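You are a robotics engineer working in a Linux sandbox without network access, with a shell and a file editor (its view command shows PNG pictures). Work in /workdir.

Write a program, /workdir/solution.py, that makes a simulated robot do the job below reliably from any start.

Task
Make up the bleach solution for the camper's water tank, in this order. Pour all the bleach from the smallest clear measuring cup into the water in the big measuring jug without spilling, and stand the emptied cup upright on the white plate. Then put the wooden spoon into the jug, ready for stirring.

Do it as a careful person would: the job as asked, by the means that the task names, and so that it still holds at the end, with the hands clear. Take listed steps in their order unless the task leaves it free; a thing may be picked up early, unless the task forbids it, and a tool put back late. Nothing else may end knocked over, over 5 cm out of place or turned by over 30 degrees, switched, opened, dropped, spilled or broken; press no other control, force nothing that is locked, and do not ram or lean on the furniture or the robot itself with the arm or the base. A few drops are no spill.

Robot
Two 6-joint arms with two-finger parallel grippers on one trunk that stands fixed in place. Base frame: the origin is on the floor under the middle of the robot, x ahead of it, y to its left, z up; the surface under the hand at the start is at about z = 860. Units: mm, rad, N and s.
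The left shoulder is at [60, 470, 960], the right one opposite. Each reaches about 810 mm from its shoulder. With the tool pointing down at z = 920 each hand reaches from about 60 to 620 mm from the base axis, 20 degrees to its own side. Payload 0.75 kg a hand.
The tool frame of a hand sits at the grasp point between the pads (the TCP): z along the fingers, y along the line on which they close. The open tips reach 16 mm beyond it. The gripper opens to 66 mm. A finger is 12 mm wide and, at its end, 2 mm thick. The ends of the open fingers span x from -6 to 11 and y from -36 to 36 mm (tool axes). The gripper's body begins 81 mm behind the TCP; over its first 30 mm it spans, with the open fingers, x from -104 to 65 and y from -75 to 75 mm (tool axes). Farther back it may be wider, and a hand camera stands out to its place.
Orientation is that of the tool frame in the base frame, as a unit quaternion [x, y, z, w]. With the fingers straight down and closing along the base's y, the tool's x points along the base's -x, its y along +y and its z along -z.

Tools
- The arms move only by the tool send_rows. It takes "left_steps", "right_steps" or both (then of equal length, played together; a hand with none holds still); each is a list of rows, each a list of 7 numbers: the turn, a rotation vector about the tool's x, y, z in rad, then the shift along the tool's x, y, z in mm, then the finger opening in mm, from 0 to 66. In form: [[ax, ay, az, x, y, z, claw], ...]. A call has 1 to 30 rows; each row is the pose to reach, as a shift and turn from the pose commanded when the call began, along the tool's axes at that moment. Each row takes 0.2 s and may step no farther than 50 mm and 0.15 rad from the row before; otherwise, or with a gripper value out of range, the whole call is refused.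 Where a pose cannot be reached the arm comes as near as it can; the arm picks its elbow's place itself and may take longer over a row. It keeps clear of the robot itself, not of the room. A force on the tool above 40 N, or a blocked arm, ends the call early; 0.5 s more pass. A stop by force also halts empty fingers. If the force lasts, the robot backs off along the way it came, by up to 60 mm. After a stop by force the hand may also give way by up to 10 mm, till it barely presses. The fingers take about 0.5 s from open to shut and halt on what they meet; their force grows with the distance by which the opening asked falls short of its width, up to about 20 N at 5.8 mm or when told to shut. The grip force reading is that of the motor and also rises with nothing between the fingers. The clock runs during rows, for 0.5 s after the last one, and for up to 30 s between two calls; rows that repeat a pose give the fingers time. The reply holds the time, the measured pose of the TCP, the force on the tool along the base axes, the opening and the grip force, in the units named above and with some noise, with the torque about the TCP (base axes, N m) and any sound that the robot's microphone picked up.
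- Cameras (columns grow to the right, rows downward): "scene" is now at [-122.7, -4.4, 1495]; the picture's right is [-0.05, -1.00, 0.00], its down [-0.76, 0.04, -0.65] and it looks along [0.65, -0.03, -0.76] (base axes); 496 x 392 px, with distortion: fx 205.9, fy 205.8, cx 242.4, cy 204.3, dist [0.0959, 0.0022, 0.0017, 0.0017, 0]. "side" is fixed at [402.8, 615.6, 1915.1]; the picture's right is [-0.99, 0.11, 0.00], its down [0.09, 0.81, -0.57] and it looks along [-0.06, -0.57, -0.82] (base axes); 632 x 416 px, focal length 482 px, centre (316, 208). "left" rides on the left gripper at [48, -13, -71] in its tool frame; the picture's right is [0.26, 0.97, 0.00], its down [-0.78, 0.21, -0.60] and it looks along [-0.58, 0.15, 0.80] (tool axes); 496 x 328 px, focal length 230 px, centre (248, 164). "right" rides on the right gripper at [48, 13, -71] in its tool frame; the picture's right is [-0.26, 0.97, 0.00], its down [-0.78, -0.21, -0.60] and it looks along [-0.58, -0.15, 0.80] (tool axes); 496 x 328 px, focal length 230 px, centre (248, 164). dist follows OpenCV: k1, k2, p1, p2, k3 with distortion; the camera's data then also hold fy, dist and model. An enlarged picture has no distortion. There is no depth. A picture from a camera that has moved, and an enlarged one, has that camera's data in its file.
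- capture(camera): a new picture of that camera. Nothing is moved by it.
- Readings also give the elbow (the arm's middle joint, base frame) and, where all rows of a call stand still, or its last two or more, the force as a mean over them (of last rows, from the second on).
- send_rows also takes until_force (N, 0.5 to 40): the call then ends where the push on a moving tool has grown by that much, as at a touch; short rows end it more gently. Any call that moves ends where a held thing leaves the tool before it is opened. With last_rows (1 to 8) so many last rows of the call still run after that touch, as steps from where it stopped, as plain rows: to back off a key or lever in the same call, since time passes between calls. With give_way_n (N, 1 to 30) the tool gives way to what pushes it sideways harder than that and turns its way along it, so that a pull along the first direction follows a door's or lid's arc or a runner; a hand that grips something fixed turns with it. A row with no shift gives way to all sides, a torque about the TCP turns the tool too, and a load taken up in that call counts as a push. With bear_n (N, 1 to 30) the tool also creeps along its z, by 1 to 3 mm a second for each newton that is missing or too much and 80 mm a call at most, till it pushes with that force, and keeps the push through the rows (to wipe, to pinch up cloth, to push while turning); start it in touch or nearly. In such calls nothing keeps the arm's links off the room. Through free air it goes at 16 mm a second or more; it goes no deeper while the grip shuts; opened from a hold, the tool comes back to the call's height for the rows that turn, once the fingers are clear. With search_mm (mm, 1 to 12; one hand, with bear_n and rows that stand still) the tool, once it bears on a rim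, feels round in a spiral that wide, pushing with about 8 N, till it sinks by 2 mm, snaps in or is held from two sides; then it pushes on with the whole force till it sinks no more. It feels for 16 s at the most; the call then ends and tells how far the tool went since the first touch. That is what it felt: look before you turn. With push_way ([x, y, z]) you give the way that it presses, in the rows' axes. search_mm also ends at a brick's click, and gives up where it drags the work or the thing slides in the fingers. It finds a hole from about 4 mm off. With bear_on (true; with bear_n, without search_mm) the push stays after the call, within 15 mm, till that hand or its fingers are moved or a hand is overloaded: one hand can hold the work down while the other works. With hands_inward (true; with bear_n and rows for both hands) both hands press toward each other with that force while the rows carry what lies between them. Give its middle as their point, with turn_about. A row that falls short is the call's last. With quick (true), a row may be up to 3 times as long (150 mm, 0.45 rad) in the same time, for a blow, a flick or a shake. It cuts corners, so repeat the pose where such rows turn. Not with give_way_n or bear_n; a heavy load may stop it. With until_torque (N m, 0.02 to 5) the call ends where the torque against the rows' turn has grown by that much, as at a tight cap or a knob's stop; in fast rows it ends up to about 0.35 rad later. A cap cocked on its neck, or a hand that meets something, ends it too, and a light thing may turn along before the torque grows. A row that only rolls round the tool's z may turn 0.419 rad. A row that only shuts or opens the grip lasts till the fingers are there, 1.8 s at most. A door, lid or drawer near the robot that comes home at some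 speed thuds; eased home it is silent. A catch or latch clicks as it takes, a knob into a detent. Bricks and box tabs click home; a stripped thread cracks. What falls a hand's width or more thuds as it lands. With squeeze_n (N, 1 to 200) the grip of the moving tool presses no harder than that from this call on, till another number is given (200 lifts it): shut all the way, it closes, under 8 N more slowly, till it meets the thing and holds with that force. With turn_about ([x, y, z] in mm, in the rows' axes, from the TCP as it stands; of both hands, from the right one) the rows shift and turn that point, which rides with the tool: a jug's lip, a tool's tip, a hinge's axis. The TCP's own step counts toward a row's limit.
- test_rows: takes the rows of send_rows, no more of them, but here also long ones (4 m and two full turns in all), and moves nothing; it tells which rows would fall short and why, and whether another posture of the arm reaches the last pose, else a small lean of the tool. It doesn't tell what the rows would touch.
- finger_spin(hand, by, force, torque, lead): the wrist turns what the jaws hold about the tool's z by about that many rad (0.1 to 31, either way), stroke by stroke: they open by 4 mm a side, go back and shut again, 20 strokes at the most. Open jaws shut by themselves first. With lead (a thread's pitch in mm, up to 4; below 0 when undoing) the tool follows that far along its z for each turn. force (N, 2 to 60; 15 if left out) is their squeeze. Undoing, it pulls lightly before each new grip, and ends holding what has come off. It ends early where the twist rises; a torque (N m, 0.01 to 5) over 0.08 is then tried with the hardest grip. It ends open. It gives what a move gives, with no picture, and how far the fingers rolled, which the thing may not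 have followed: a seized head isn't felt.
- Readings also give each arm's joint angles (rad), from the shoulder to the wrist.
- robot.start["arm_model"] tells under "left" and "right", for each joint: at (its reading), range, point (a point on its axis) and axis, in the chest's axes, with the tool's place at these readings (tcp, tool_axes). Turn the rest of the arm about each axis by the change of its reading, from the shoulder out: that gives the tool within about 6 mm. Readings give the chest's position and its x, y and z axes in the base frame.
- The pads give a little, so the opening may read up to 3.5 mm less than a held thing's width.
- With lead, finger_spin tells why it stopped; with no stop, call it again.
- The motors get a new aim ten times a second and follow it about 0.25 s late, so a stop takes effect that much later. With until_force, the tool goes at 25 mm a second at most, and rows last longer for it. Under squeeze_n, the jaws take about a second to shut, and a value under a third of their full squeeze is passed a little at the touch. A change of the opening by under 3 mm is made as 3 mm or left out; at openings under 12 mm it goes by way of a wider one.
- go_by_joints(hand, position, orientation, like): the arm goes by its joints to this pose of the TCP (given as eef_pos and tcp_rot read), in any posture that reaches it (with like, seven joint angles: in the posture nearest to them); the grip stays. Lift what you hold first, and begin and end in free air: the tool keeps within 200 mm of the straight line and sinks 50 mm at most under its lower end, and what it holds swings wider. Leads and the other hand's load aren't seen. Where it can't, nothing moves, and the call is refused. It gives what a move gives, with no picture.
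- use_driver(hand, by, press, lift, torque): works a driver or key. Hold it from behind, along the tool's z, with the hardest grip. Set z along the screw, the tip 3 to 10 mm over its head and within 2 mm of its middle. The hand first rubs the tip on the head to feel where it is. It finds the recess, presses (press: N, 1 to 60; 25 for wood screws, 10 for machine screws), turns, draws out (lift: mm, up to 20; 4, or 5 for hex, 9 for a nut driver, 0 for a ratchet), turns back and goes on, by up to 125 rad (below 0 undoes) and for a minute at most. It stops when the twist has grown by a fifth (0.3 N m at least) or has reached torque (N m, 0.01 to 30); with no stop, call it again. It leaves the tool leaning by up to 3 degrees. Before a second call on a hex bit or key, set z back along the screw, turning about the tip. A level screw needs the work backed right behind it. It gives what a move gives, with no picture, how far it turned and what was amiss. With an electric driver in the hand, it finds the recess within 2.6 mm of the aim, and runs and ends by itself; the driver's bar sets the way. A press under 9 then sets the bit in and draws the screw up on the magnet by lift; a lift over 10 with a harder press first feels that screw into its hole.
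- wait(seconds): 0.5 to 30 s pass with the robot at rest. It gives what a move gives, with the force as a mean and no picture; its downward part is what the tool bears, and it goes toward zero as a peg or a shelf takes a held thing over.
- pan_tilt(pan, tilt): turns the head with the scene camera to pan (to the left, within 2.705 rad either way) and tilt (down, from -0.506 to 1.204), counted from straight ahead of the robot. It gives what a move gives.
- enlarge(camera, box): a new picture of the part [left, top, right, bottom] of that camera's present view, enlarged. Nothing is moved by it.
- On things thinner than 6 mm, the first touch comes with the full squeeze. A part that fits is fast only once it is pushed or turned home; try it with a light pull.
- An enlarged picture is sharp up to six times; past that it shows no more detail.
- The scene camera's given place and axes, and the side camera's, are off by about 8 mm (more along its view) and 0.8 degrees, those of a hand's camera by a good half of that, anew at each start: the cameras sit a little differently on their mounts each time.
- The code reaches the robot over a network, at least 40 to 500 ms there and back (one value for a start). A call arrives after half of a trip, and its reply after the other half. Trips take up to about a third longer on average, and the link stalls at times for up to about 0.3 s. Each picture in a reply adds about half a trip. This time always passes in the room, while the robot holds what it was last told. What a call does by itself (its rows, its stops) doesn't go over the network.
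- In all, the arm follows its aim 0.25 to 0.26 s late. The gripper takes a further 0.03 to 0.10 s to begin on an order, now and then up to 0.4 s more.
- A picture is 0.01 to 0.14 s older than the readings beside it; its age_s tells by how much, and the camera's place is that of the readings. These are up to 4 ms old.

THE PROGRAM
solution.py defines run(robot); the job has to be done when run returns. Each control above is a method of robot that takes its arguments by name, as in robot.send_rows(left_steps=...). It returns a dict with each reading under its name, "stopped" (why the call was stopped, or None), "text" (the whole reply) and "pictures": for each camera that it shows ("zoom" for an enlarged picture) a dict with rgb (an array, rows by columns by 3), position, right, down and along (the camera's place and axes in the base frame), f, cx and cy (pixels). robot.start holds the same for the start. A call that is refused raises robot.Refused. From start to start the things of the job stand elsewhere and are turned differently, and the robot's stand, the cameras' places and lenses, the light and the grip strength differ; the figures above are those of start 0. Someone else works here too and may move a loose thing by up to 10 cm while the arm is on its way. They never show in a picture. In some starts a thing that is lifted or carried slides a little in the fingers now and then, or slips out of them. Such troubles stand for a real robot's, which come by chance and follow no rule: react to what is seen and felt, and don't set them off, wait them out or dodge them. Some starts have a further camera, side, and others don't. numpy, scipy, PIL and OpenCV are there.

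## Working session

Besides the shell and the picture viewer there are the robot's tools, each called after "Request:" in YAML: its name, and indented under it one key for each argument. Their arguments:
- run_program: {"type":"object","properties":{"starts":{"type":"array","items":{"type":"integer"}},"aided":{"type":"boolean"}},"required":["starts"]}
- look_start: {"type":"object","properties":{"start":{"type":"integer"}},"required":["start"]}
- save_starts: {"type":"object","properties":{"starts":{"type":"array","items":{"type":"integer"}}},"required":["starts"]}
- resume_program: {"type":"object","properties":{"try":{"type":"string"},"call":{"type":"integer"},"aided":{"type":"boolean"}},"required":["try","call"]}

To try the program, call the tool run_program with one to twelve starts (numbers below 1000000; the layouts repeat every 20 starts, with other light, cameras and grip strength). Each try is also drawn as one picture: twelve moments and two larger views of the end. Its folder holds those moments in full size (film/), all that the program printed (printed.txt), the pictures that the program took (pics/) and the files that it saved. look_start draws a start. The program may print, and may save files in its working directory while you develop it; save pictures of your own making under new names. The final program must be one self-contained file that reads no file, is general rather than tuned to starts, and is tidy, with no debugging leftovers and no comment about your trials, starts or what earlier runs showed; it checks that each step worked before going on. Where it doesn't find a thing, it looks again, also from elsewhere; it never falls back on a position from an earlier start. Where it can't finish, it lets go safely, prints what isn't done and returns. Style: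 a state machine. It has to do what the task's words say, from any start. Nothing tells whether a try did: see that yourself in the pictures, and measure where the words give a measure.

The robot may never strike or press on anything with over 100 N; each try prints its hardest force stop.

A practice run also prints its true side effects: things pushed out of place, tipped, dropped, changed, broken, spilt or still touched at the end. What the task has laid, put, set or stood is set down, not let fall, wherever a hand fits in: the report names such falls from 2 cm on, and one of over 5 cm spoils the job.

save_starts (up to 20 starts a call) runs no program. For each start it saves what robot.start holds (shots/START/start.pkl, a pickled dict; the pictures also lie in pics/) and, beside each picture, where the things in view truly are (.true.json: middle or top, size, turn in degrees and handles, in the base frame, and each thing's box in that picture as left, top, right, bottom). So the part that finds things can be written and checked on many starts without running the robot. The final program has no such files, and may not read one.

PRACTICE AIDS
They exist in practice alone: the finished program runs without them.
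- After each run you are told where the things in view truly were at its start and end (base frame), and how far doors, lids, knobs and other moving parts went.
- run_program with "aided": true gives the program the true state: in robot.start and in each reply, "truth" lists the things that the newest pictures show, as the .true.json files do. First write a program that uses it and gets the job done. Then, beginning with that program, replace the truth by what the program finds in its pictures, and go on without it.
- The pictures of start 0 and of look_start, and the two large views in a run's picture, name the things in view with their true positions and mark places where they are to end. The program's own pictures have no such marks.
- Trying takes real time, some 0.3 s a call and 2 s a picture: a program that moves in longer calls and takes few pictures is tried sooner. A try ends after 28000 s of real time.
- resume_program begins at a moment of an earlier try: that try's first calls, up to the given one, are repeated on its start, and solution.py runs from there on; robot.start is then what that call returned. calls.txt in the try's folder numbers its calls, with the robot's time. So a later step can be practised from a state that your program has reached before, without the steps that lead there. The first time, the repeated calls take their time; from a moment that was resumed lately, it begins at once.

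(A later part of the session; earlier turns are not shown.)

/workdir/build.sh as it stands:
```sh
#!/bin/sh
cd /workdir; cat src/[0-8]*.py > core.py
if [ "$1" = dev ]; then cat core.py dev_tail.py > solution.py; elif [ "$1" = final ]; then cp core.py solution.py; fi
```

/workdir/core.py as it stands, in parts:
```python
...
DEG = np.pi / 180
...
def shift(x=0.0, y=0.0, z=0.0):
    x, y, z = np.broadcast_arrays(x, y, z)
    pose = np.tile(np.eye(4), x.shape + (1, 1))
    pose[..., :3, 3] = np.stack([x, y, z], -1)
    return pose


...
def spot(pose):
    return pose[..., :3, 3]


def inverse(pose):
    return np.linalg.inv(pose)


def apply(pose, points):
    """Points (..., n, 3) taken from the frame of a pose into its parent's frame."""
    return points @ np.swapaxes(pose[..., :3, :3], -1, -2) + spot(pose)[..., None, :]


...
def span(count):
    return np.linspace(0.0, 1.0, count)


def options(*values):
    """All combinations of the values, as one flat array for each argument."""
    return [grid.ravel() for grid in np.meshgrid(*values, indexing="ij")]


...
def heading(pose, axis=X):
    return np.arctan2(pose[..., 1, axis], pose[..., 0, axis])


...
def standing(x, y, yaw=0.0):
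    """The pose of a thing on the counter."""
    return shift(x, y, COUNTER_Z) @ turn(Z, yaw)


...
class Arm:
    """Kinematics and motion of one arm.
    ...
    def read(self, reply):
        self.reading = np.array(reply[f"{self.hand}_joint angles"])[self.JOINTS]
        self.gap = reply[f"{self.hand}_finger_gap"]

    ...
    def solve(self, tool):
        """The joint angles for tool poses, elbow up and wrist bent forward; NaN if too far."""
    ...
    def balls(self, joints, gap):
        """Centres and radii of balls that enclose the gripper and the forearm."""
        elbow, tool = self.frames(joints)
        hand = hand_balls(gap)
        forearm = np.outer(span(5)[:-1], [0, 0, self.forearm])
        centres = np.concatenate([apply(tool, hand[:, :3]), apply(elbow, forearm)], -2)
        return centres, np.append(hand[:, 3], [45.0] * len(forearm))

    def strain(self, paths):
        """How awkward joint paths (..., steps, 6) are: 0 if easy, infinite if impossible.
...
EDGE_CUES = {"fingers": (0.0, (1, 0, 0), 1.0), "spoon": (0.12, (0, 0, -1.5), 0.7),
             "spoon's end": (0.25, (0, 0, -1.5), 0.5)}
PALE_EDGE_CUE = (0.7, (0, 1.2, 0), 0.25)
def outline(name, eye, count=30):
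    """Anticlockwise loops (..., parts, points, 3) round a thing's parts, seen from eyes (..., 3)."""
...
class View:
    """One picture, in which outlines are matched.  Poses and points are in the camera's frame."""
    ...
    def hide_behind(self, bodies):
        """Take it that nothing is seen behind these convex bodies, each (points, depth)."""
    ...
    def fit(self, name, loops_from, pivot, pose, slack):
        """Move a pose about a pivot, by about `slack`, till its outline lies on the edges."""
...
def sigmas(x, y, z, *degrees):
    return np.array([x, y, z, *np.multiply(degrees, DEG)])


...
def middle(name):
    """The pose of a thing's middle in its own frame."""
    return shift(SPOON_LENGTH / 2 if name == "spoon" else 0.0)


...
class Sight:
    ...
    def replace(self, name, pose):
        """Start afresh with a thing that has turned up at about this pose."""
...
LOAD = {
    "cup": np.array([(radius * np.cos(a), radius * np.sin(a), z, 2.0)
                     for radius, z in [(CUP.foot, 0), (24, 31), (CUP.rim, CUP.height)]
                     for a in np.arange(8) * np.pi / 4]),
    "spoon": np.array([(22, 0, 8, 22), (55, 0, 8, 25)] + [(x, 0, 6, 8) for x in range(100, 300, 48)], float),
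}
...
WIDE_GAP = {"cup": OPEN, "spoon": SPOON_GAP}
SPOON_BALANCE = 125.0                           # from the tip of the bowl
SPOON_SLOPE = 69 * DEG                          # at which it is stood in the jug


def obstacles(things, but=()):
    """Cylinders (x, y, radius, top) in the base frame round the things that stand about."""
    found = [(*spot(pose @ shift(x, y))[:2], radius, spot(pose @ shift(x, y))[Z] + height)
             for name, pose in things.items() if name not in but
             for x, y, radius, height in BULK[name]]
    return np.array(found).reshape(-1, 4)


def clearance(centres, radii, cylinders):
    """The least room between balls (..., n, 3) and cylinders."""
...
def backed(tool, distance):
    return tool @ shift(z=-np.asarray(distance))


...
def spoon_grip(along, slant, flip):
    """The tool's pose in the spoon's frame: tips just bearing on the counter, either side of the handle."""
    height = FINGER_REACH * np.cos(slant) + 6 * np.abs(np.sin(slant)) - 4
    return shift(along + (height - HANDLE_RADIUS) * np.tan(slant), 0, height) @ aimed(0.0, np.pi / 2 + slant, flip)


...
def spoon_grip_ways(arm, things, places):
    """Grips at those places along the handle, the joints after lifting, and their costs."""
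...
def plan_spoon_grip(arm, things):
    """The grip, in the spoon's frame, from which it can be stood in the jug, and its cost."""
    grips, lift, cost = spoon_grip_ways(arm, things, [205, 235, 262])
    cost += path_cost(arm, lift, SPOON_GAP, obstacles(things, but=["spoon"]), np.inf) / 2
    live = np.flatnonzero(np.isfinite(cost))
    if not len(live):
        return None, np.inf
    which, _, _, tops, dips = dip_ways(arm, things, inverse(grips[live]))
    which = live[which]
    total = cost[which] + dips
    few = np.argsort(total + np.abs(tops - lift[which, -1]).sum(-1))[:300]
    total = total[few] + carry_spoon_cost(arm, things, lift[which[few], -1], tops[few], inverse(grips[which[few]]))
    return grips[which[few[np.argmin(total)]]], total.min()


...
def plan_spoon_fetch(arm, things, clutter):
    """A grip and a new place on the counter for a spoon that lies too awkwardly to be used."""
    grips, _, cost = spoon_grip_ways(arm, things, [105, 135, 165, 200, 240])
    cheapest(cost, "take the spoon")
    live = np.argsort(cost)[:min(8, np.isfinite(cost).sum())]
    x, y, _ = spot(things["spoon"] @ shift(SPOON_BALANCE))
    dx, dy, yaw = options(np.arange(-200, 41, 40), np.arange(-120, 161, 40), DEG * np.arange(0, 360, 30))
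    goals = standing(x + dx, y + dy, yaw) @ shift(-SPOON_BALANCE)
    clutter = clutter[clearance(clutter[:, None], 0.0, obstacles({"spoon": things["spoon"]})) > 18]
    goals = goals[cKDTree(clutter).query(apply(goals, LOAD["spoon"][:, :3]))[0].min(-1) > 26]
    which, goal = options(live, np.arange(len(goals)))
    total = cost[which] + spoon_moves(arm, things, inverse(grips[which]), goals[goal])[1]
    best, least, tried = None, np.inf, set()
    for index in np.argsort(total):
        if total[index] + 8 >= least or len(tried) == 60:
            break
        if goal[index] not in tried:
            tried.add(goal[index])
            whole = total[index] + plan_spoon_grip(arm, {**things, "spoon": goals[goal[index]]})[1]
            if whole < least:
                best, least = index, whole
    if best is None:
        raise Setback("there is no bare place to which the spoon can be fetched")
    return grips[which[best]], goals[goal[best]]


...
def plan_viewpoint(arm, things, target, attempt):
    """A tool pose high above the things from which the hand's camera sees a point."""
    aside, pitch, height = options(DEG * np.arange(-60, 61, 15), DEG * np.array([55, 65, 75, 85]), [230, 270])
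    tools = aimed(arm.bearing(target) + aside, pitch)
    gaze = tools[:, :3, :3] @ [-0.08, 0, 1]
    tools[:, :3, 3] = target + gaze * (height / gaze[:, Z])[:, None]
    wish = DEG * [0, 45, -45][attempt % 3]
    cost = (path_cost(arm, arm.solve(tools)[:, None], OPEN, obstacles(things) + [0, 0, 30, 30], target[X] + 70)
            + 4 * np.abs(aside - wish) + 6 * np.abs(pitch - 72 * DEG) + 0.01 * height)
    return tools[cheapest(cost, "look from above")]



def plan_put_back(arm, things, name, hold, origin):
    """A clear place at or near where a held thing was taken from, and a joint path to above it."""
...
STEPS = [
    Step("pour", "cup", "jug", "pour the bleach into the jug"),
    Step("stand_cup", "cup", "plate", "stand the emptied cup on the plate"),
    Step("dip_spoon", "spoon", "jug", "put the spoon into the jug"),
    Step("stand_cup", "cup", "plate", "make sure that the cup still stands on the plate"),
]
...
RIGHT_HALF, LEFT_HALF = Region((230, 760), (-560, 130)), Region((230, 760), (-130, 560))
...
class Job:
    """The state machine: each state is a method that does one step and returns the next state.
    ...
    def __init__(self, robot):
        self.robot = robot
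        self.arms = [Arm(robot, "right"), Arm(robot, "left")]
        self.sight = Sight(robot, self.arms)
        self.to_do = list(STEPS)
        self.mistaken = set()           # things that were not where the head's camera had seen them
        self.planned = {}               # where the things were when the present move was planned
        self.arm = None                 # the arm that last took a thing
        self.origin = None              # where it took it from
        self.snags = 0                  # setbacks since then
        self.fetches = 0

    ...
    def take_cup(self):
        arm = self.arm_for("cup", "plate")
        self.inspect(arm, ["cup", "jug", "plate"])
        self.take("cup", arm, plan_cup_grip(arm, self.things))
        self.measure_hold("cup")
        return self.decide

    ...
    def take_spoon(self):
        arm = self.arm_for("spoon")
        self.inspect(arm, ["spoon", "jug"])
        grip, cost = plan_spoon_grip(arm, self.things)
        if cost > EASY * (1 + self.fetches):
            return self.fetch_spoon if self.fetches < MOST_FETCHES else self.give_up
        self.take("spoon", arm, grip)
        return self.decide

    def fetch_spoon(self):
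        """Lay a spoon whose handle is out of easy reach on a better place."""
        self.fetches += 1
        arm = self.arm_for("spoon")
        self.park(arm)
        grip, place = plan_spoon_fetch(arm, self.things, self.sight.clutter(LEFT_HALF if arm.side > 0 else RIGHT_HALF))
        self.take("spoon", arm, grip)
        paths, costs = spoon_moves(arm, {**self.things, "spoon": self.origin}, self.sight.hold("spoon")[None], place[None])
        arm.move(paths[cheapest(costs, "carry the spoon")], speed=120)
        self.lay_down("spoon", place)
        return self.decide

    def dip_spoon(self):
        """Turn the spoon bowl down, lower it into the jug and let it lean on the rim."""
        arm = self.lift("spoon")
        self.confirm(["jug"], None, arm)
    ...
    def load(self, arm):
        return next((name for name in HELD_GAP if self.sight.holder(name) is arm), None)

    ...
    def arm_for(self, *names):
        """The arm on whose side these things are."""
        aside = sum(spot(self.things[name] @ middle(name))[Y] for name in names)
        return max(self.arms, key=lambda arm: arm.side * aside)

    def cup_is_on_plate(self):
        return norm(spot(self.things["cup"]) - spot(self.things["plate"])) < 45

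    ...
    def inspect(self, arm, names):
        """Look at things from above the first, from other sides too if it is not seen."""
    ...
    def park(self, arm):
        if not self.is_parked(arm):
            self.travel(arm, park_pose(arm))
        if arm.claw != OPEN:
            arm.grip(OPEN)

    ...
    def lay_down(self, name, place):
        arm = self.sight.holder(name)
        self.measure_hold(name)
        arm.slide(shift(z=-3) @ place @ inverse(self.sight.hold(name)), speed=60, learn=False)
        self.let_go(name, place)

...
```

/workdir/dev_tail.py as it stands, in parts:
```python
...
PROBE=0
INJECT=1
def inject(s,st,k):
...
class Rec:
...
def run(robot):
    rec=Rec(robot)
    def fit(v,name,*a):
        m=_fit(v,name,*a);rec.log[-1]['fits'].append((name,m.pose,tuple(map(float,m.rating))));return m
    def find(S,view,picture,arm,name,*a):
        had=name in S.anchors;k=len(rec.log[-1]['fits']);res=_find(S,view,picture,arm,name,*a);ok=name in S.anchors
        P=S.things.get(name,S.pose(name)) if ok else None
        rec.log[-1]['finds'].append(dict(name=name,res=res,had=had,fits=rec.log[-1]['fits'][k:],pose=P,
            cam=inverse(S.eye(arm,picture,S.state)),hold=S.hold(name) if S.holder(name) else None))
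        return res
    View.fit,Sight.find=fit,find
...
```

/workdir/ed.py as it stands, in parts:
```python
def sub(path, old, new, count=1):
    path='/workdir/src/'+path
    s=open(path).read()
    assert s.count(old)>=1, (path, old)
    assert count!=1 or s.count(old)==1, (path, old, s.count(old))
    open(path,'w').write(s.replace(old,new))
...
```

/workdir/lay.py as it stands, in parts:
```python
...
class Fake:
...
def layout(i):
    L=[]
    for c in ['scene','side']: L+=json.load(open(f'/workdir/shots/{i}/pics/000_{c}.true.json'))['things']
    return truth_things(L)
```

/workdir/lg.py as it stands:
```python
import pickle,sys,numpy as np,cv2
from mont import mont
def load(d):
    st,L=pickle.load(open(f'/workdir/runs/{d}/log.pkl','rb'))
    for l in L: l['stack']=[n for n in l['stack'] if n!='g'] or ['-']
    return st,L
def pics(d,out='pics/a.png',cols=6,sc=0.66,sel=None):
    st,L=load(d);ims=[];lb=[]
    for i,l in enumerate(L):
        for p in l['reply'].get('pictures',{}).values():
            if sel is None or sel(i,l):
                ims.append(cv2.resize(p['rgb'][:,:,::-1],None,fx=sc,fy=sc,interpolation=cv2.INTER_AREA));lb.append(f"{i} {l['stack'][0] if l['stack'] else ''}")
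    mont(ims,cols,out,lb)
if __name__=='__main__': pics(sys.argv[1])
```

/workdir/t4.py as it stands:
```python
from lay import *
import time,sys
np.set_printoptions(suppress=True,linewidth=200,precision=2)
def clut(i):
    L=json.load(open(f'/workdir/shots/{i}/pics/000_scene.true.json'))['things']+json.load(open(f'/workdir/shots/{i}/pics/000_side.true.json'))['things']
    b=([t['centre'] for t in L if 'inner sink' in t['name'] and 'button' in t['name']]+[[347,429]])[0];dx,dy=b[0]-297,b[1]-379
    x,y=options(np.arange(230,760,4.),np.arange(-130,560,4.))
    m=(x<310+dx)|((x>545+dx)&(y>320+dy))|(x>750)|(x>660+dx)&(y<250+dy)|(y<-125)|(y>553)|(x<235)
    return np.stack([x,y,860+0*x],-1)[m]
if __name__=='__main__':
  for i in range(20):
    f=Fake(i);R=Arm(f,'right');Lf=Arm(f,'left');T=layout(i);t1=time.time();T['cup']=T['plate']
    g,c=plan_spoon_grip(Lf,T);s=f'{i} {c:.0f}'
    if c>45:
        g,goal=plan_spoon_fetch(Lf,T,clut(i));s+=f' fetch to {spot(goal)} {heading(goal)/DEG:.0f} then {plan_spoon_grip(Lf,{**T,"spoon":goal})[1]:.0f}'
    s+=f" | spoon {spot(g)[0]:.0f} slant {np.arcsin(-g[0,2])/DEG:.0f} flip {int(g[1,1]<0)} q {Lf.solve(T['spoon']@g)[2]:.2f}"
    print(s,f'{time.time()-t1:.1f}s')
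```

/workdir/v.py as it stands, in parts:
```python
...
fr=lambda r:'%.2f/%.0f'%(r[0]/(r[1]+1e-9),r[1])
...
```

View /workdir/runs/016_start167/film.png

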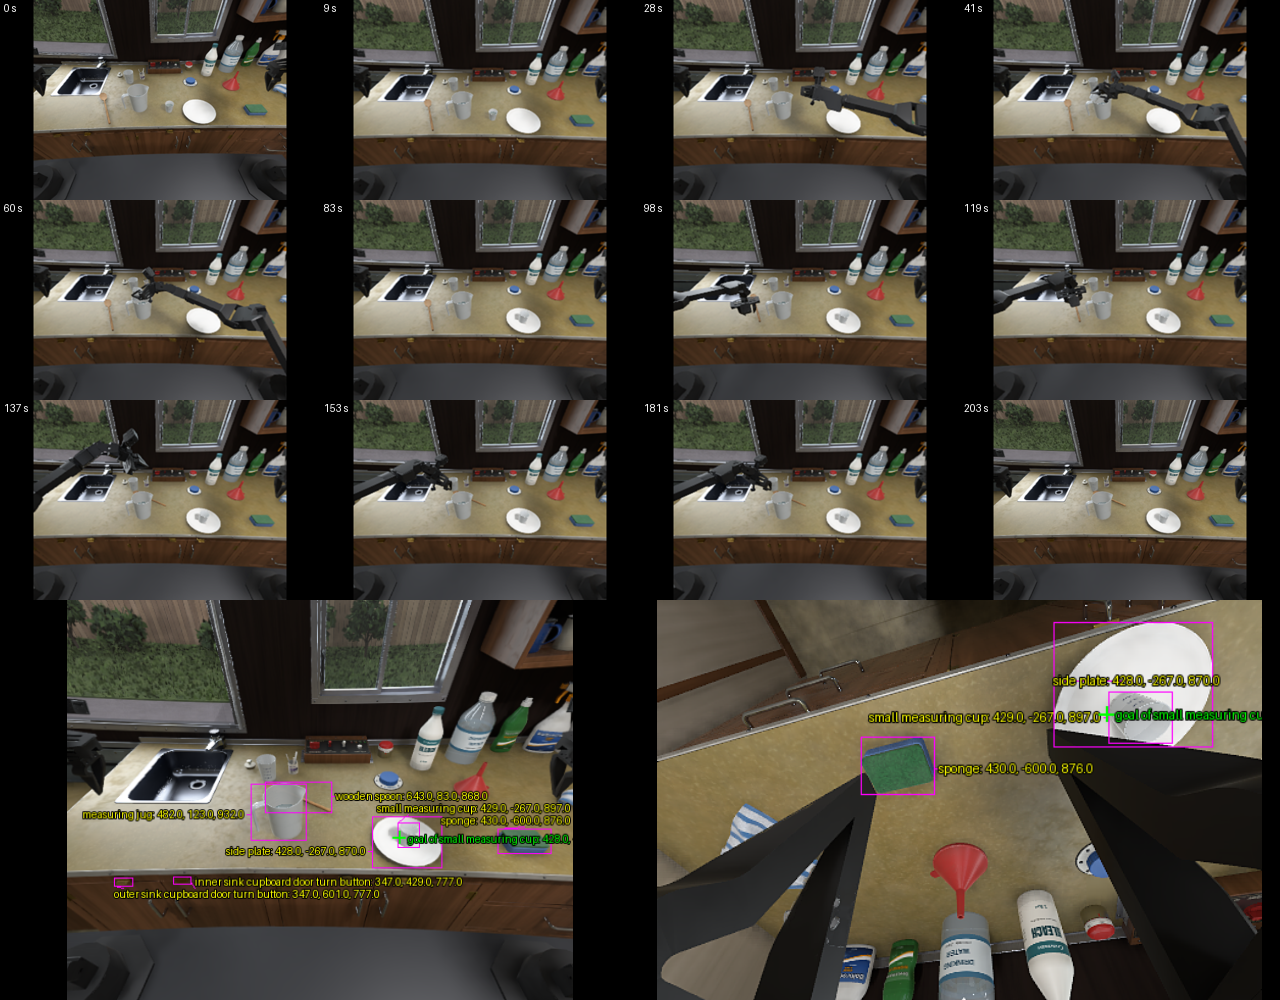

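```bash
cd /workdir && cat lay.py && cat ed.py && cat > t7.py <<'EOF'
from t4 import *
from multiprocessing import Pool
PL=[105,135,165,200,240]
def one(k):
    i=k%20;rng=np.random.default_rng(k);f=Fake(i);Lf=Arm(f,'left');R=Arm(f,'right');T=layout(i);T['cup']=T['plate'];cl=clut(i);tree=cKDTree(cl)
    for _ in range(300):
        a=rng.uniform(0,6.28);r=rng.uniform(80,220);c=spot(T['jug'])
        S=standing(c[0]+r*np.cos(a),c[1]+r*np.sin(a),rng.uniform(0,6.28))@inverse(middle('spoon'))
        pts=apply(S,LOAD['spoon'][:,:3])
        if (tree.query(pts)[0]-LOAD['spoon'][:,3]).min()>-4 and clearance(pts,LOAD['spoon'][:,3],obstacles(T,but=['spoon']))>5: break
    else: return k,'nomove'
    T['spoon']=S
    near,far=(Lf,R) if spot(S@middle('spoon'))[Y]>0 else (R,Lf)
    a=np.isfinite(spoon_grip_ways(near,T,PL+[262])[2]).any();b=np.isfinite(spoon_grip_ways(far,T,PL+[262])[2]).any()
    if a: return k,'near'
    if b: return k,'far'+('direct' if plan_spoon_grip(far,T)[1]<90 else 'fetch')
    return k,'none'
if __name__=='__main__':
    from collections import Counter
    R=Pool(2).map(one,range(400));print(Counter(r[1] for r in R))
EOF
./build.sh; time python t7.py
```

```text
import pickle, json, numpy as np
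from core import *
NM={'small measuring cup':'cup','measuring jug':'jug','side plate':'plate','wooden spoon':'spoon'}
def truth_things(L):
    o={}
    for t in L:
        n=NM.get(t['name'])
        if not n or 'yaw' not in t: continue
        P=standing(t['centre'][0],t['centre'][1],np.radians(t['yaw']))
        if n=='jug': P=P@shift(-14.5)
        if n=='spoon': P=P@turn(Z,np.pi)@shift(-149.5)
        o[n]=P
    return o
class Fake:
    def __init__(s,i): s.start=pickle.load(open(f'/workdir/shots/{i}/start.pkl','rb'))
def layout(i):
    L=[]
    for c in ['scene','side']: L+=json.load(open(f'/workdir/shots/{i}/pics/000_{c}.true.json'))['things']
    return truth_things(L)
def sub(path, old, new, count=1):
    path='/workdir/src/'+path
    s=open(path).read()
    assert s.count(old)>=1, (path, old)
    assert count!=1 or s.count(old)==1, (path, old, s.count(old))
    open(path,'w').write(s.replace(old,new))
H,A,M,S,P,J='00_head.py','10_arm.py','20_match.py','25_sight.py','30_plan.py','40_job.py'
Counter({'near': 299, 'none': 86, 'farfetch': 12, 'fardirect': 3})
real	0m2.763s
user	0m4.454s
sys	0m0.261s
```

```bash
cd /workdir && cat > /tmp/e.py <<'EOF'
import sys; sys.path.insert(0,'/workdir')
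from ed import *
sub(P,'''SPOON_BALANCE = 125.0                           # from the tip of the bowl
''','''SPOON_BALANCE = 125.0                           # from the tip of the bowl
DIP_GRIPS = [205, 235, 262]                     # where it may be held to stand it in the jug
FETCH_GRIPS = [105, 135, 165] + DIP_GRIPS       # and to move it over the counter
''')
sub(P,'spoon_grip_ways(arm, things, [205, 235, 262])','spoon_grip_ways(arm, things, DIP_GRIPS)')
sub(P,'spoon_grip_ways(arm, things, [105, 135, 165, 200, 240])','spoon_grip_ways(arm, things, FETCH_GRIPS)')
sub(P,'''"look from above")]



''','''"look from above")]


''')
sub(J,'''        arm = self.arm_for("spoon")
        self.inspect(arm, ["spoon", "jug"])
''','''        arm = self.arm = self.arm_for_spoon()
        self.inspect(arm, ["spoon", "jug"])
''')
sub(J,'''        arm = self.arm_for("spoon")
        self.park(arm)
        grip, place = plan_spoon_fetch(arm, self.things, self.sight.clutter(LEFT_HALF if arm.side > 0 else RIGHT_HALF))
''','''        arm = self.arm
        self.park(arm)
        clutter = self.sight.clutter(LEFT_HALF if arm.side > 0 else RIGHT_HALF)
        grip, place = plan_spoon_fetch(arm, self.things, clutter)
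''')
sub(J,'''        self.lay_down("spoon", place)
        return self.decide

    def dip_spoon''','''        self.lay_down("spoon", place)
        if self.arm_for_spoon() is not arm:
            self.park(arm)
        return self.decide

    def dip_spoon''')
sub(J,'''    def cup_is_on_plate(self):''','''    def arm_for_spoon(self):
        """The arm on whose side the spoon is, unless only the other one gets at its handle."""
        able = [arm for arm in self.arms if np.isfinite(spoon_grip_ways(arm, self.things, FETCH_GRIPS)[2]).any()]
        return able[0] if len(able) == 1 else self.arm_for("spoon")

    def cup_is_on_plate(self):''')
sub(J,'''        self.arm = None                 # the arm that last took a thing
''','''        self.arm = None                 # the arm that last went for a thing
''')
EOF
python /tmp/e.py && ./build.sh && python t4.py && time python t6.py; grep -n "" runs/016_start167/calls.txt | sed -n 55,90p | cut -c1-110
```

```text
0 6 | spoon 205 slant -0 flip 1 q 1.74 0.1s
1 6 | spoon 207 slant 15 flip 1 q 1.94 0.1s
2 8 | spoon 235 slant -0 flip 0 q 1.75 0.1s
3 13 | spoon 205 slant -0 flip 0 q 1.79 0.1s
4 8 | spoon 237 slant 15 flip 1 q 1.81 0.1s
5 inf fetch to [492.45 456.57 860.  ] -90 then 18 | spoon 103 slant -15 flip 0 q 1.20 2.5s
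6 10 | spoon 205 slant -0 flip 0 q 1.70 0.1s
7 10 | spoon 205 slant -0 flip 0 q 1.78 0.1s
8 8 | spoon 207 slant 15 flip 1 q 1.60 0.2s
9 inf fetch to [397.09 193.61 860.  ] 60 then 6 | spoon 101 slant -30 flip 1 q 1.82 0.9s
10 11 | spoon 205 slant -0 flip 1 q 1.68 0.1s
11 7 | spoon 207 slant 15 flip 0 q 1.94 0.1s
12 6 | spoon 235 slant -0 flip 0 q 1.84 0.1s
13 22 | spoon 205 slant -0 flip 1 q 1.51 0.1s
14 6 | spoon 205 slant -0 flip 1 q 1.99 0.1s
15 inf fetch to [453.13  39.49 860.  ] 90 then 7 | spoon 105 slant -0 flip 0 q 1.41 0.6s
16 6 | spoon 205 slant -0 flip 1 q 1.83 0.1s
17 inf fetch to [440.5  432.63 860.  ] -90 then 12 | spoon 103 slant -15 flip 0 q 1.54 1.4s
18 8 | spoon 237 slant 15 flip 1 q 1.99 0.1s
19 32 | spoon 203 slant -15 flip 0 q 1.49 0.1s
Counter({'direct': 200, 'fetch': 95, 'FAIL': 5})
9 9 FAIL left c=inf there is no clear way to take the spoon spoon [615. 227.] 15 jug [550. 100.]
69 9 FAIL left c=inf there is no clear way to take the spoon spoon [608. 203.] -5 jug [550. 100.]
124 4 FAIL left c=inf there is no clear way to take the spoon spoon [596. 213.] 170 jug [496. 102.]
269 9 FAIL left c=inf there is no clear way to take the spoon spoon [565. 186.] 12 jug [550. 100.]
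289 9 FAIL left c=inf there is no clear way to take the spoon spoon [554. 178.] 1 jug [550. 100.]
55:55 97.6 s go_by_joints
56:56 99.5 s send_rows
57:57 106.1 s send_rows
58:58 107.9 s send_rows
59:59 109.2 s send_rows
60:60 110.0 s go_by_joints
61:61 112.2 s send_rows
62:62 112.3 s enlarge
63:63 119.4 s send_rows
64:64 119.5 s enlarge
65:65 122.2 s send_rows
66:66 122.3 s enlarge
67:67 124.8 s send_rows
68:68 124.9 s enlarge
69:69 126.7 s send_rows
70:70 127.9 s send_rows
71:71 131.1 s send_rows
72:72 131.2 s enlarge
73:73 131.8 s enlarge
74:74 136.9 s send_rows
75:75 137.0 s enlarge
76:76 137.7 s enlarge
77:77 138.8 s go_by_joints
78:78 140.2 s send_rows
79:79 145.2 s send_rows
80:80 146.4 s send_rows
81:81 147.3 s go_by_joints
82:82 147.4 s enlarge
83:83 147.6 s enlarge
84:84 153.2 s send_rows
85:85 153.2 s enlarge
86:86 157.6 s send_rows
87:87 157.7 s enlarge
88:88 158.6 s go_by_joints
89:89 159.5 s go_by_joints
90:90 162.3 s send_rows
real	1m25.575s
user	2m43.603s
sys	0m5.045s
```

```bash
cd /workdir && sed -i "s/^INJECT=1/INJECT=0/" dev_tail.py && ./build.sh dev
```

```text
(no output)
```

Request:
resume_program:
  try: "016_start167"
  call: 81
  aided: true

```text
start 167: the program ran to its end; ended at 147 s after 0 calls; force stops 0; side effects: none; picture: runs/017_start167/film.png
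truly, at the start (base frame, mm): small measuring cup middle [451.0, -83.0, 891.0], turned -94.0 degrees; measuring jug middle [482.0, 123.0, 932.0], turned 114.0 degrees; side plate middle [428.0, -267.0, 870.0], turned 55.0 degrees; wooden spoon middle [489.0, 332.0, 868.0], turned 22.0 degrees; sponge middle [430.0, -600.0, 876.0]; inner sink cupboard door turn button middle [347.0, 429.0, 777.0], turned to 0.0 degrees (shut 0.0, open 90.0); outer sink cupboard door turn button middle [347.0, 601.0, 777.0], turned to 0.0 degrees (shut 0.0, open 90.0); tank cupboard door turn button middle [347.0, -256.0, 777.0], turned to 0.0 degrees (shut 0.0, open 90.0)
truly, at the end (base frame, mm): small measuring cup middle [429.0, -267.0, 897.0], turned -80.0 degrees; measuring jug middle [482.0, 123.0, 932.0], turned 114.0 degrees; side plate middle [428.0, -267.0, 870.0], turned 55.0 degrees; wooden spoon middle [643.0, 83.0, 868.0], turned 58.0 degrees; sponge middle [430.0, -600.0, 876.0]; inner sink cupboard door turn button middle [347.0, 429.0, 777.0], turned to 0.0 degrees (shut 0.0, open 90.0); outer sink cupboard door turn button middle [347.0, 601.0, 777.0], turned to 0.0 degrees (shut 0.0, open 90.0)
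truly, parts that move: inner sink cupboard door turn button turns from 0 (shut) to 90 (open) degrees: 0 at the start, 0 to 0 on the way, 0 at the end; outer sink cupboard door turn button turns from 0 (shut) to 90 (open) degrees: 0 at the start, 0 to 0 on the way, 0 at the end; tank cupboard door turn button turns from 0 (shut) to 90 (open) degrees: 0 at the start, 0 to 0 on the way, 0 at the end; pump cupboard door turn button turns from 0 (shut) to 90 (open) degrees: 0 at the start, 0 to 0 on the way, 0 at the end
Traceback (most recent call last):
  File "solution.py", line 1640, in run
    rec.job=Job(rec);rec.job.run()
            ~~~^^^^^
  File "solution.py", line 1194, in __init__
    self.sight = Sight(robot, self.arms)
                 ~~~~~^^^^^^^^^^^^^^^^^^
  File "solution.py", line 544, in __init__
    self.mounts = {arm: inverse(arm.forward(arm.reading)) @ camera_pose(self.lenses[arm.hand]) for arm in arms}
                                                                        ~~~~~~~~~~~^^^^^^^^^^
KeyError: 'right'

cpu 0
```

```bash
cd /workdir && python - <<'EOF'
s=open('dev_tail.py').read()
s=s.replace("""    rec=Rec(robot)
""","""    for c in('scene','left','right'):
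        if c not in robot.start.setdefault('pictures',{}): robot.start['pictures'][c]=robot.capture(camera=c)['pictures'][c]
    rec=Rec(robot)
""")
open('dev_tail.py','w').write(s)
EOF
./build.sh dev
```

```text
(no output)
```

Request:
resume_program:
  try: "016_start167"
  call: 81
  aided: true

```text
start 167: the program ran to its end; ended at 188 s after 33 calls; force stops 0; side effects: none; picture: runs/018_start167/film.png
truly, at the start (base frame, mm): small measuring cup middle [451.0, -83.0, 891.0], turned -94.0 degrees; measuring jug middle [482.0, 123.0, 932.0], turned 114.0 degrees; side plate middle [428.0, -267.0, 870.0], turned 55.0 degrees; wooden spoon middle [489.0, 332.0, 868.0], turned 22.0 degrees; sponge middle [430.0, -600.0, 876.0]; inner sink cupboard door turn button middle [347.0, 429.0, 777.0], turned to 0.0 degrees (shut 0.0, open 90.0); outer sink cupboard door turn button middle [347.0, 601.0, 777.0], turned to 0.0 degrees (shut 0.0, open 90.0); tank cupboard door turn button middle [347.0, -256.0, 777.0], turned to 0.0 degrees (shut 0.0, open 90.0)
truly, at the end (base frame, mm): small measuring cup middle [429.0, -267.0, 897.0], turned -80.0 degrees; measuring jug middle [482.0, 123.0, 932.0], turned 114.0 degrees; side plate middle [428.0, -267.0, 870.0], turned 55.0 degrees; wooden spoon middle [643.0, 83.0, 868.0], turned 58.0 degrees; sponge middle [430.0, -600.0, 876.0]; inner sink cupboard door turn button middle [347.0, 429.0, 777.0], turned to 0.0 degrees (shut 0.0, open 90.0); outer sink cupboard door turn button middle [347.0, 601.0, 777.0], turned to 0.0 degrees (shut 0.0, open 90.0)
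truly, parts that move: inner sink cupboard door turn button turns from 0 (shut) to 90 (open) degrees: 0 at the start, 0 to 0 on the way, 0 at the end; outer sink cupboard door turn button turns from 0 (shut) to 90 (open) degrees: 0 at the start, 0 to 0 on the way, 0 at the end; tank cupboard door turn button turns from 0 (shut) to 90 (open) degrees: 0 at the start, 0 to 0 on the way, 0 at the end; pump cupboard door turn button turns from 0 (shut) to 90 (open) degrees: 0 at the start, 0 to 0 on the way, 0 at the end
The cup cannot be found.
Not done: pour the bleach into the jug; stand the emptied cup on the plate; put the spoon into the jug; make sure that the cup still stands on the plate
cpu 6
```

```bash
cd /workdir && python v.py 018_start167
```

```text
4 locate s  | plate moved 0.99/565 e[-11. -15.   0.] | jug moved 0.79/507 e[ -8. -16.  -0.] 2 | cup missing 0.58/227 
5 locate s  | spoon moved 0.91/287 e[ -8. -16.   5.] -1
7 locate r  | cup missing 0.53/237 
9 locate r  | cup missing 0.57/222 
12 locate l  | cup missing 0.91/84 
14 locate l  | cup missing 0.95/39 
16 locate s  | cup missing 0.60/227 
17 locate s  | cup missing 0.52/232 
19 locate r  | cup missing 0.68/224 
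21 locate r  | cup missing 0.64/223 
24 locate l  | cup missing 0.67/61 
26 locate l  | cup missing 0.49/222 
28 locate s  | cup missing 0.60/227 
29 locate s  | cup missing 0.96/48 
```

View /workdir/pics/a.png

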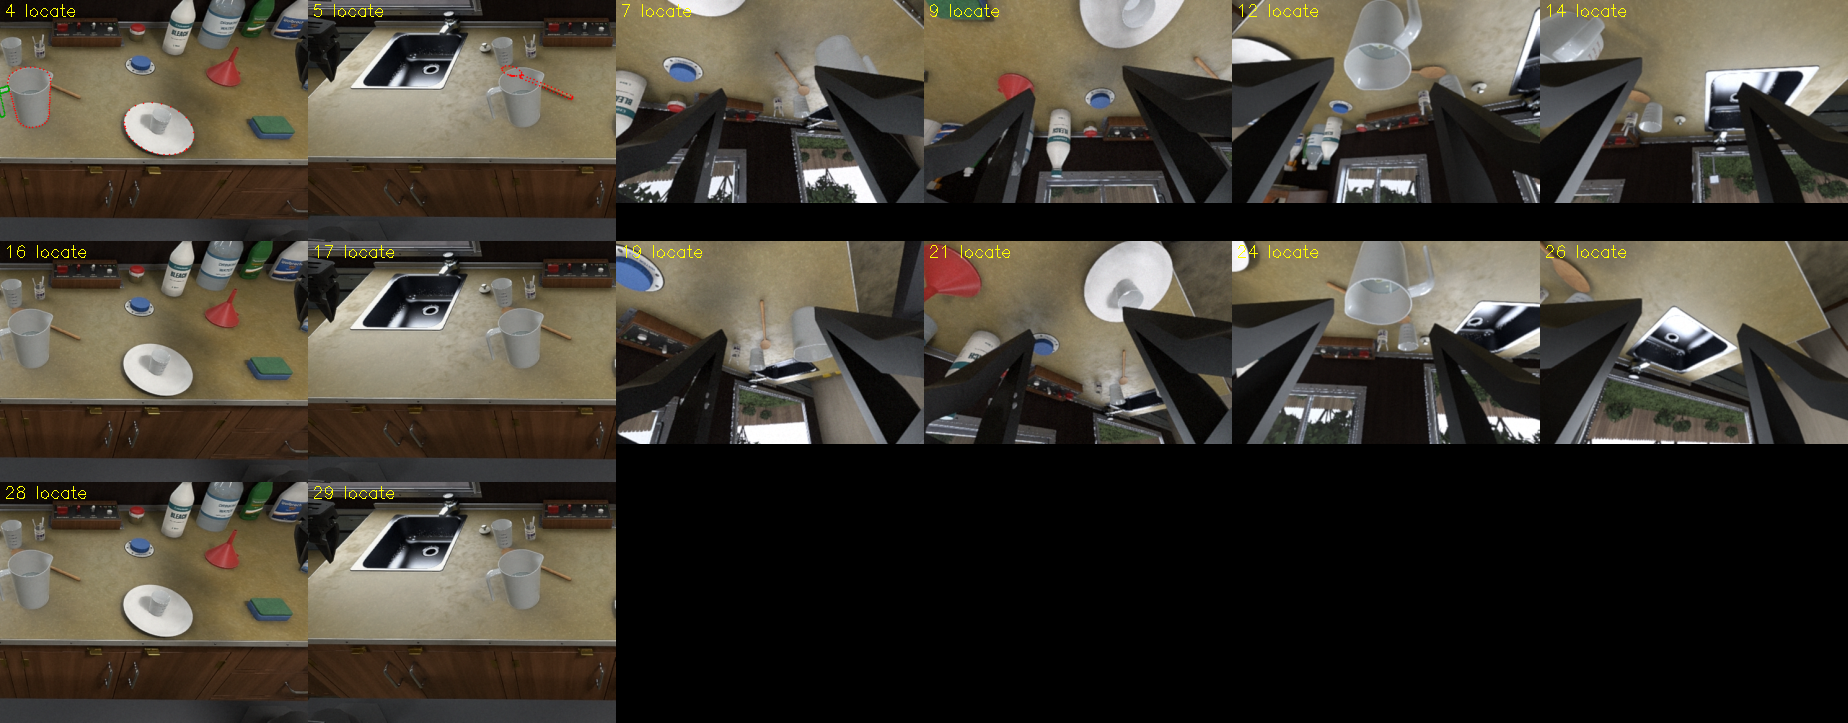

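```bash
cd /workdir && cat > k3.py <<'EOF'
from v import *
import glob,os
for d in sorted(os.listdir('runs')):
    if d[:3] not in('010','011','012','014','015','016'): continue
    st,L=load(d);s=''
    for i,l in enumerate(L):
        if l['stack'][0]=='check_cup':
            for f in l['finds']:
                if f['name']=='cup':
                    s+=f" [{i} {l['args']['camera'][0]} {f['res']} {fr(f['fits'][-1][2])}]"
    print(d,s)
EOF
python k3.py
```

```text
010_start100  [45 r seen 0.73/235] [92 s seen 0.63/233]
010_start101  [44 r seen 0.84/187] [76 s seen 0.57/229]
010_start102  [45 r seen 0.78/210] [80 s seen 0.69/224]
010_start103  [44 r seen 0.58/235] [77 s seen 0.64/227]
010_start104  [46 r seen 0.73/231] [93 s seen 0.66/228]
010_start105  [48 r seen 0.78/204] [98 s seen 0.61/228]
010_start106  [44 r seen 0.75/236] [77 s seen 0.48/229]
010_start107  [47 r seen 0.71/235] [94 s seen 0.64/223]
010_start108  [45 r seen 0.74/234] [77 s seen 0.82/227]
010_start109  [44 r seen 0.61/234] [124 s seen 0.74/227]
010_start11  [45 r seen 0.78/234] [91 s seen 0.55/230]
010_start116  [45 r seen 0.77/204] [84 s seen 0.71/229]
011_start110  [45 r seen 0.75/236] [78 s seen 0.54/224]
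011_start112  [46 r seen 0.77/216] [81 s seen 0.71/229]
011_start115  [44 r seen 0.77/232] [99 s seen 0.84/228]
011_start118  [44 r seen 0.78/212] [92 s seen 0.70/225]
011_start119  [44 r seen 0.76/235] [80 s seen 0.77/223]
012_start120  [48 r seen 0.72/224] [83 s seen 0.68/233]
012_start133  [44 r seen 0.74/235] [81 s seen 0.71/230]
012_start139  [45 r seen 0.69/236] [82 s seen 0.72/223]
014_start116  [45 r seen 0.75/213] [95 s seen 0.71/229]
015_start141  [47 r seen 0.82/143] [92 s seen 0.71/229]
015_start142  [44 r seen 0.80/233] [101 s seen 0.68/224]
015_start143  [45 r seen 0.77/235] [110 s seen 0.66/227]
015_start146  [44 r seen 0.77/235] [155 s seen 0.59/228]
015_start148  [47 r seen 0.87/172] [80 s seen 0.77/227]
015_start152  [46 r seen 0.79/180] [78 s seen 0.69/230]
015_start160  [46 r seen 0.81/172] [116 s seen 0.58/233]
016_start161  [45 r seen 0.82/206] [122 s seen 0.58/229]
016_start162  [47 r seen 0.67/235] [126 s seen 0.71/224]
016_start163  [44 r seen 0.80/234] [131 s seen 0.63/226]
016_start165  [48 r seen 0.80/204] [120 s seen 0.67/227]
016_start167  [45 r seen 0.80/235]
```

```bash
cd /workdir && cat > k4.py <<'EOF'
from v import *
import os,core
cues={'now':PALE_EDGE_CUE,'a':(0.3,(1,0,0),0.5),'b':(0.0,(1,0,0),0.5),'c':(0.5,(1,0,0),0.25),'d':(0.5,(0.7,1.2,0),0.25),'e':(0.7,(0.5,1.2,0),0.4),'f':(0,(1.3,0,0),0.0)}
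res={k:{'s':[],'r':[],'neg':[]} for k in cues}
for d in sorted(os.listdir('runs')):
    if d[:3] not in('010','011','012','014','015','016'): continue
    st,L=load(d)
    for i,l in enumerate(L):
        for f in l['finds']:
            pos=l['stack'][0]=='check_cup' and f['name']=='cup'
            neg=l['stack'][0]=='stand_cup' and f['name']=='plate' and len(l['finds'])==1 and f['pose'] is not None
            if not(pos or neg): continue
            P=f['cam']@f['pose']@shift(z=6*neg)
            for k,c in cues.items():
                core.EDGE_CUES['cup']=c
                v=View(l['reply']['pictures']['zoom']);v.hide_behind([])
                m=v.fit('cup',lambda e:outline('cup',e),P,P,sigmas(12,12,8,2,2,.1))
                res[k]['neg' if neg else l['args']['camera'][0]].append(m.rating.matched/m.rating.seen)
np.set_printoptions(precision=2)
for k in cues: print(k,cues[k],*[(c,np.percentile(res[k][c],[0,10,50,100])) for c in('s','r','neg')])
EOF
python k4.py
```

```text
now (0.7, (0, 1.2, 0), 0.25) ('s', array([0.48, 0.56, 0.68, 0.84])) ('r', array([0.58, 0.69, 0.77, 0.87])) ('neg', array([0.01, 0.02, 0.04, 0.25]))
a (0.3, (1, 0, 0), 0.5) ('s', array([0.21, 0.3 , 0.39, 0.71])) ('r', array([0.39, 0.44, 0.54, 0.72])) ('neg', array([0.  , 0.  , 0.03, 0.25]))
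b (0.0, (1, 0, 0), 0.5) ('s', array([0.21, 0.3 , 0.4 , 0.71])) ('r', array([0.39, 0.43, 0.54, 0.72])) ('neg', array([0.  , 0.  , 0.03, 0.25]))
c (0.5, (1, 0, 0), 0.25) ('s', array([0.51, 0.56, 0.69, 0.86])) ('r', array([0.62, 0.71, 0.78, 0.88])) ('neg', array([0.01, 0.01, 0.07, 0.28]))
d (0.5, (0.7, 1.2, 0), 0.25) ('s', array([0.5 , 0.52, 0.66, 0.83])) ('r', array([0.58, 0.72, 0.78, 0.87])) ('neg', array([0.01, 0.01, 0.05, 0.27]))
e (0.7, (0.5, 1.2, 0), 0.4) ('s', array([0.4 , 0.44, 0.58, 0.77])) ('r', array([0.54, 0.65, 0.73, 0.85])) ('neg', array([0.  , 0.01, 0.04, 0.25]))
f (0, (1.3, 0, 0), 0.0) ('s', array([0.56, 0.71, 0.83, 0.93])) ('r', array([0.73, 0.81, 0.86, 0.94])) ('neg', array([0.04, 0.05, 0.11, 0.3 ]))
```

```bash
cd /workdir && python - <<'EOF'
s=open('dev_tail.py').read()
s=s.replace("rec.job=Job(rec);rec.job.run()","rec.job=Job(rec)\n        if robot.start['time_s']>50: rec.job.to_do=[STEPS[2]]\n        rec.job.run()")
open('dev_tail.py','w').write(s)
EOF
./build.sh dev
```

```text
(no output)
```

Request:
resume_program:
  try: "016_start167"
  call: 81
  aided: true

```text
start 167: the program ran to its end; ended at 206 s after 42 calls; force stops 0; side effects: none; picture: runs/019_start167/film.png
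truly, at the start (base frame, mm): small measuring cup middle [451.0, -83.0, 891.0], turned -94.0 degrees; measuring jug middle [482.0, 123.0, 932.0], turned 114.0 degrees; side plate middle [428.0, -267.0, 870.0], turned 55.0 degrees; wooden spoon middle [489.0, 332.0, 868.0], turned 22.0 degrees; sponge middle [430.0, -600.0, 876.0]; inner sink cupboard door turn button middle [347.0, 429.0, 777.0], turned to 0.0 degrees (shut 0.0, open 90.0); outer sink cupboard door turn button middle [347.0, 601.0, 777.0], turned to 0.0 degrees (shut 0.0, open 90.0); tank cupboard door turn button middle [347.0, -256.0, 777.0], turned to 0.0 degrees (shut 0.0, open 90.0)
truly, at the end (base frame, mm): small measuring cup middle [429.0, -267.0, 897.0], turned -80.0 degrees; measuring jug middle [482.0, 123.0, 932.0], turned 114.0 degrees; side plate middle [428.0, -267.0, 870.0], turned 55.0 degrees; wooden spoon middle [643.0, 83.0, 868.0], turned 58.0 degrees; sponge middle [430.0, -600.0, 876.0]; inner sink cupboard door turn button middle [347.0, 429.0, 777.0], turned to 0.0 degrees (shut 0.0, open 90.0); outer sink cupboard door turn button middle [347.0, 601.0, 777.0], turned to 0.0 degrees (shut 0.0, open 90.0)
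truly, parts that move: inner sink cupboard door turn button turns from 0 (shut) to 90 (open) degrees: 0 at the start, 0 to 0 on the way, 0 at the end; outer sink cupboard door turn button turns from 0 (shut) to 90 (open) degrees: 0 at the start, 0 to 0 on the way, 0 at the end; tank cupboard door turn button turns from 0 (shut) to 90 (open) degrees: 0 at the start, 0 to 0 on the way, 0 at the end; pump cupboard door turn button turns from 0 (shut) to 90 (open) degrees: 0 at the start, 0 to 0 on the way, 0 at the end
Setback in fetch_spoon: there is no clear way to take the spoon.
Setback in fetch_spoon: there is no clear way to take the spoon.
Setback in fetch_spoon: there is no clear way to take the spoon.
Setback in fetch_spoon: there is no clear way to take the spoon.
Setback in fetch_spoon: there is no clear way to take the spoon.
Not done: put the spoon into the jug
cpu 7
```

```bash
cd /workdir && cat > t8.py <<'EOF'
from v import *
st,L=load('019_start167')
class F: start=st
T={k:v for k,v in L[-3]['things'].items()}
print({k:(spot(v),heading(v)/DEG) for k,v in T.items()})
T['jug']=[f['pose'] for l in L for f in l['finds'] if f['name']=='jug'][-1]
np.set_printoptions(precision=2)
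for h in('left','right'):
    a=Arm(F,h)
    along, slant, flip = options(FETCH_GRIPS+[285], DEG * np.array([-42, -30, -15, 0, 15, 30]), [0, np.pi])
    tools=T['spoon']@spoon_grip(along,slant,flip)
    q=a.solve(backed(tools[:,None],115*span(4)));s=a.strain(q)
    c,r=a.balls(q,44);room=clearance(c,r,obstacles(T,but=['spoon'])).min(-1)
    print(h,np.isfinite(s).sum(),[(along[i],round(slant[i]/DEG),int(flip[i]>0),round(s[i]),round(room[i])) for i in np.flatnonzero(np.isfinite(s))])
EOF
python t8.py
```

```text
{'jug': (array([477., 113., 860.]), np.float64(-0.0012423779122308365)), 'spoon': (array([700., 213., 860.]), np.float64(-120.01416174850156))}
left 0 []
right 4 [(np.int64(262), 30, 0, 57, 45), (np.int64(262), 30, 1, 57, 45), (np.int64(285), 30, 0, 5, 65), (np.int64(285), 30, 1, 5, 55)]
```

```bash
cd /workdir && cat > /tmp/e.py <<'EOF'
import sys; sys.path.insert(0,'/workdir')
from ed import *
sub(P,'''FETCH_GRIPS = [105, 135, 165] + DIP_GRIPS       # and''','''FETCH_GRIPS = [105, 135, 165, *DIP_GRIPS, 282]  # and''')
sub(P,'standing(x + dx, y + dy, yaw) @ shift(-SPOON_BALANCE)','standing(x + dx, y + arm.side * dy, yaw) @ shift(-SPOON_BALANCE)')
EOF
python /tmp/e.py && ./build.sh dev && python t7.py && python t4.py | grep fetch
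```

```text
Counter({'near': 299, 'none': 86, 'farfetch': 12, 'fardirect': 3})
5 inf fetch to [492.45 456.57 860.  ] -90 then 18 | spoon 103 slant -15 flip 0 q 1.20 2.7s
9 inf fetch to [397.09 193.61 860.  ] 60 then 6 | spoon 101 slant -30 flip 1 q 1.82 0.8s
15 inf fetch to [453.13  39.49 860.  ] 90 then 7 | spoon 105 slant -0 flip 0 q 1.41 0.6s
17 inf fetch to [440.5  432.63 860.  ] -90 then 12 | spoon 103 slant -15 flip 0 q 1.54 1.3s
```

Request:
resume_program:
  try: "016_start167"
  call: 81
  aided: true

```text
start 167: the program ran to its end; ended at 255 s after 75 calls; force stops 0; side effects: none; picture: runs/020_start167/film.png
truly, at the start (base frame, mm): small measuring cup middle [451.0, -83.0, 891.0], turned -94.0 degrees; measuring jug middle [482.0, 123.0, 932.0], turned 114.0 degrees; side plate middle [428.0, -267.0, 870.0], turned 55.0 degrees; wooden spoon middle [489.0, 332.0, 868.0], turned 22.0 degrees; sponge middle [430.0, -600.0, 876.0]; inner sink cupboard door turn button middle [347.0, 429.0, 777.0], turned to 0.0 degrees (shut 0.0, open 90.0); outer sink cupboard door turn button middle [347.0, 601.0, 777.0], turned to 0.0 degrees (shut 0.0, open 90.0); tank cupboard door turn button middle [347.0, -256.0, 777.0], turned to 0.0 degrees (shut 0.0, open 90.0)
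truly, at the end (base frame, mm): small measuring cup middle [429.0, -267.0, 897.0], turned -80.0 degrees; measuring jug middle [482.0, 123.0, 932.0], turned 114.0 degrees; side plate middle [428.0, -267.0, 870.0], turned 55.0 degrees; wooden spoon middle [458.0, 86.0, 988.0], turned 40.0 degrees; sponge middle [430.0, -600.0, 876.0]; inner sink cupboard door turn button middle [347.0, 429.0, 777.0], turned to 0.0 degrees (shut 0.0, open 90.0); outer sink cupboard door turn button middle [347.0, 601.0, 777.0], turned to 0.0 degrees (shut 0.0, open 90.0)
truly, parts that move: inner sink cupboard door turn button turns from 0 (shut) to 90 (open) degrees: 0 at the start, 0 to 0 on the way, 0 at the end; outer sink cupboard door turn button turns from 0 (shut) to 90 (open) degrees: 0 at the start, 0 to 0 on the way, 0 at the end; tank cupboard door turn button turns from 0 (shut) to 90 (open) degrees: 0 at the start, 0 to 0 on the way, 0 at the end; pump cupboard door turn button turns from 0 (shut) to 90 (open) degrees: 0 at the start, 0 to 0 on the way, 0 at the end; light switch turns from 0 (shut) to 50 (open) degrees: -0 at the start, -0 to -0 on the way, -0 at the end; water pump switch turns from 0 (shut) to 50 (open) degrees: -0 at the start, -0 to -0 on the way, -0 at the end; tank test button slides from 0 (shut) to 4 (open) mm: -0 at the start, -0 to -0 on the way, -0 at the end; battery switch turns from 0 (shut) to 90 (open) degrees: 90 at the start, 90 to 90 on the way, 90 at the end
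Setback in fetch_spoon: there is no bare place to which the spoon can be fetched.
Setback in fetch_spoon: there is no bare place to which the spoon can be fetched.
Setback in fetch_spoon: there is no bare place to which the spoon can be fetched.
Done: the bleach is in the jug, the cup is on the plate and the spoon is in the jug.
cpu 15
```

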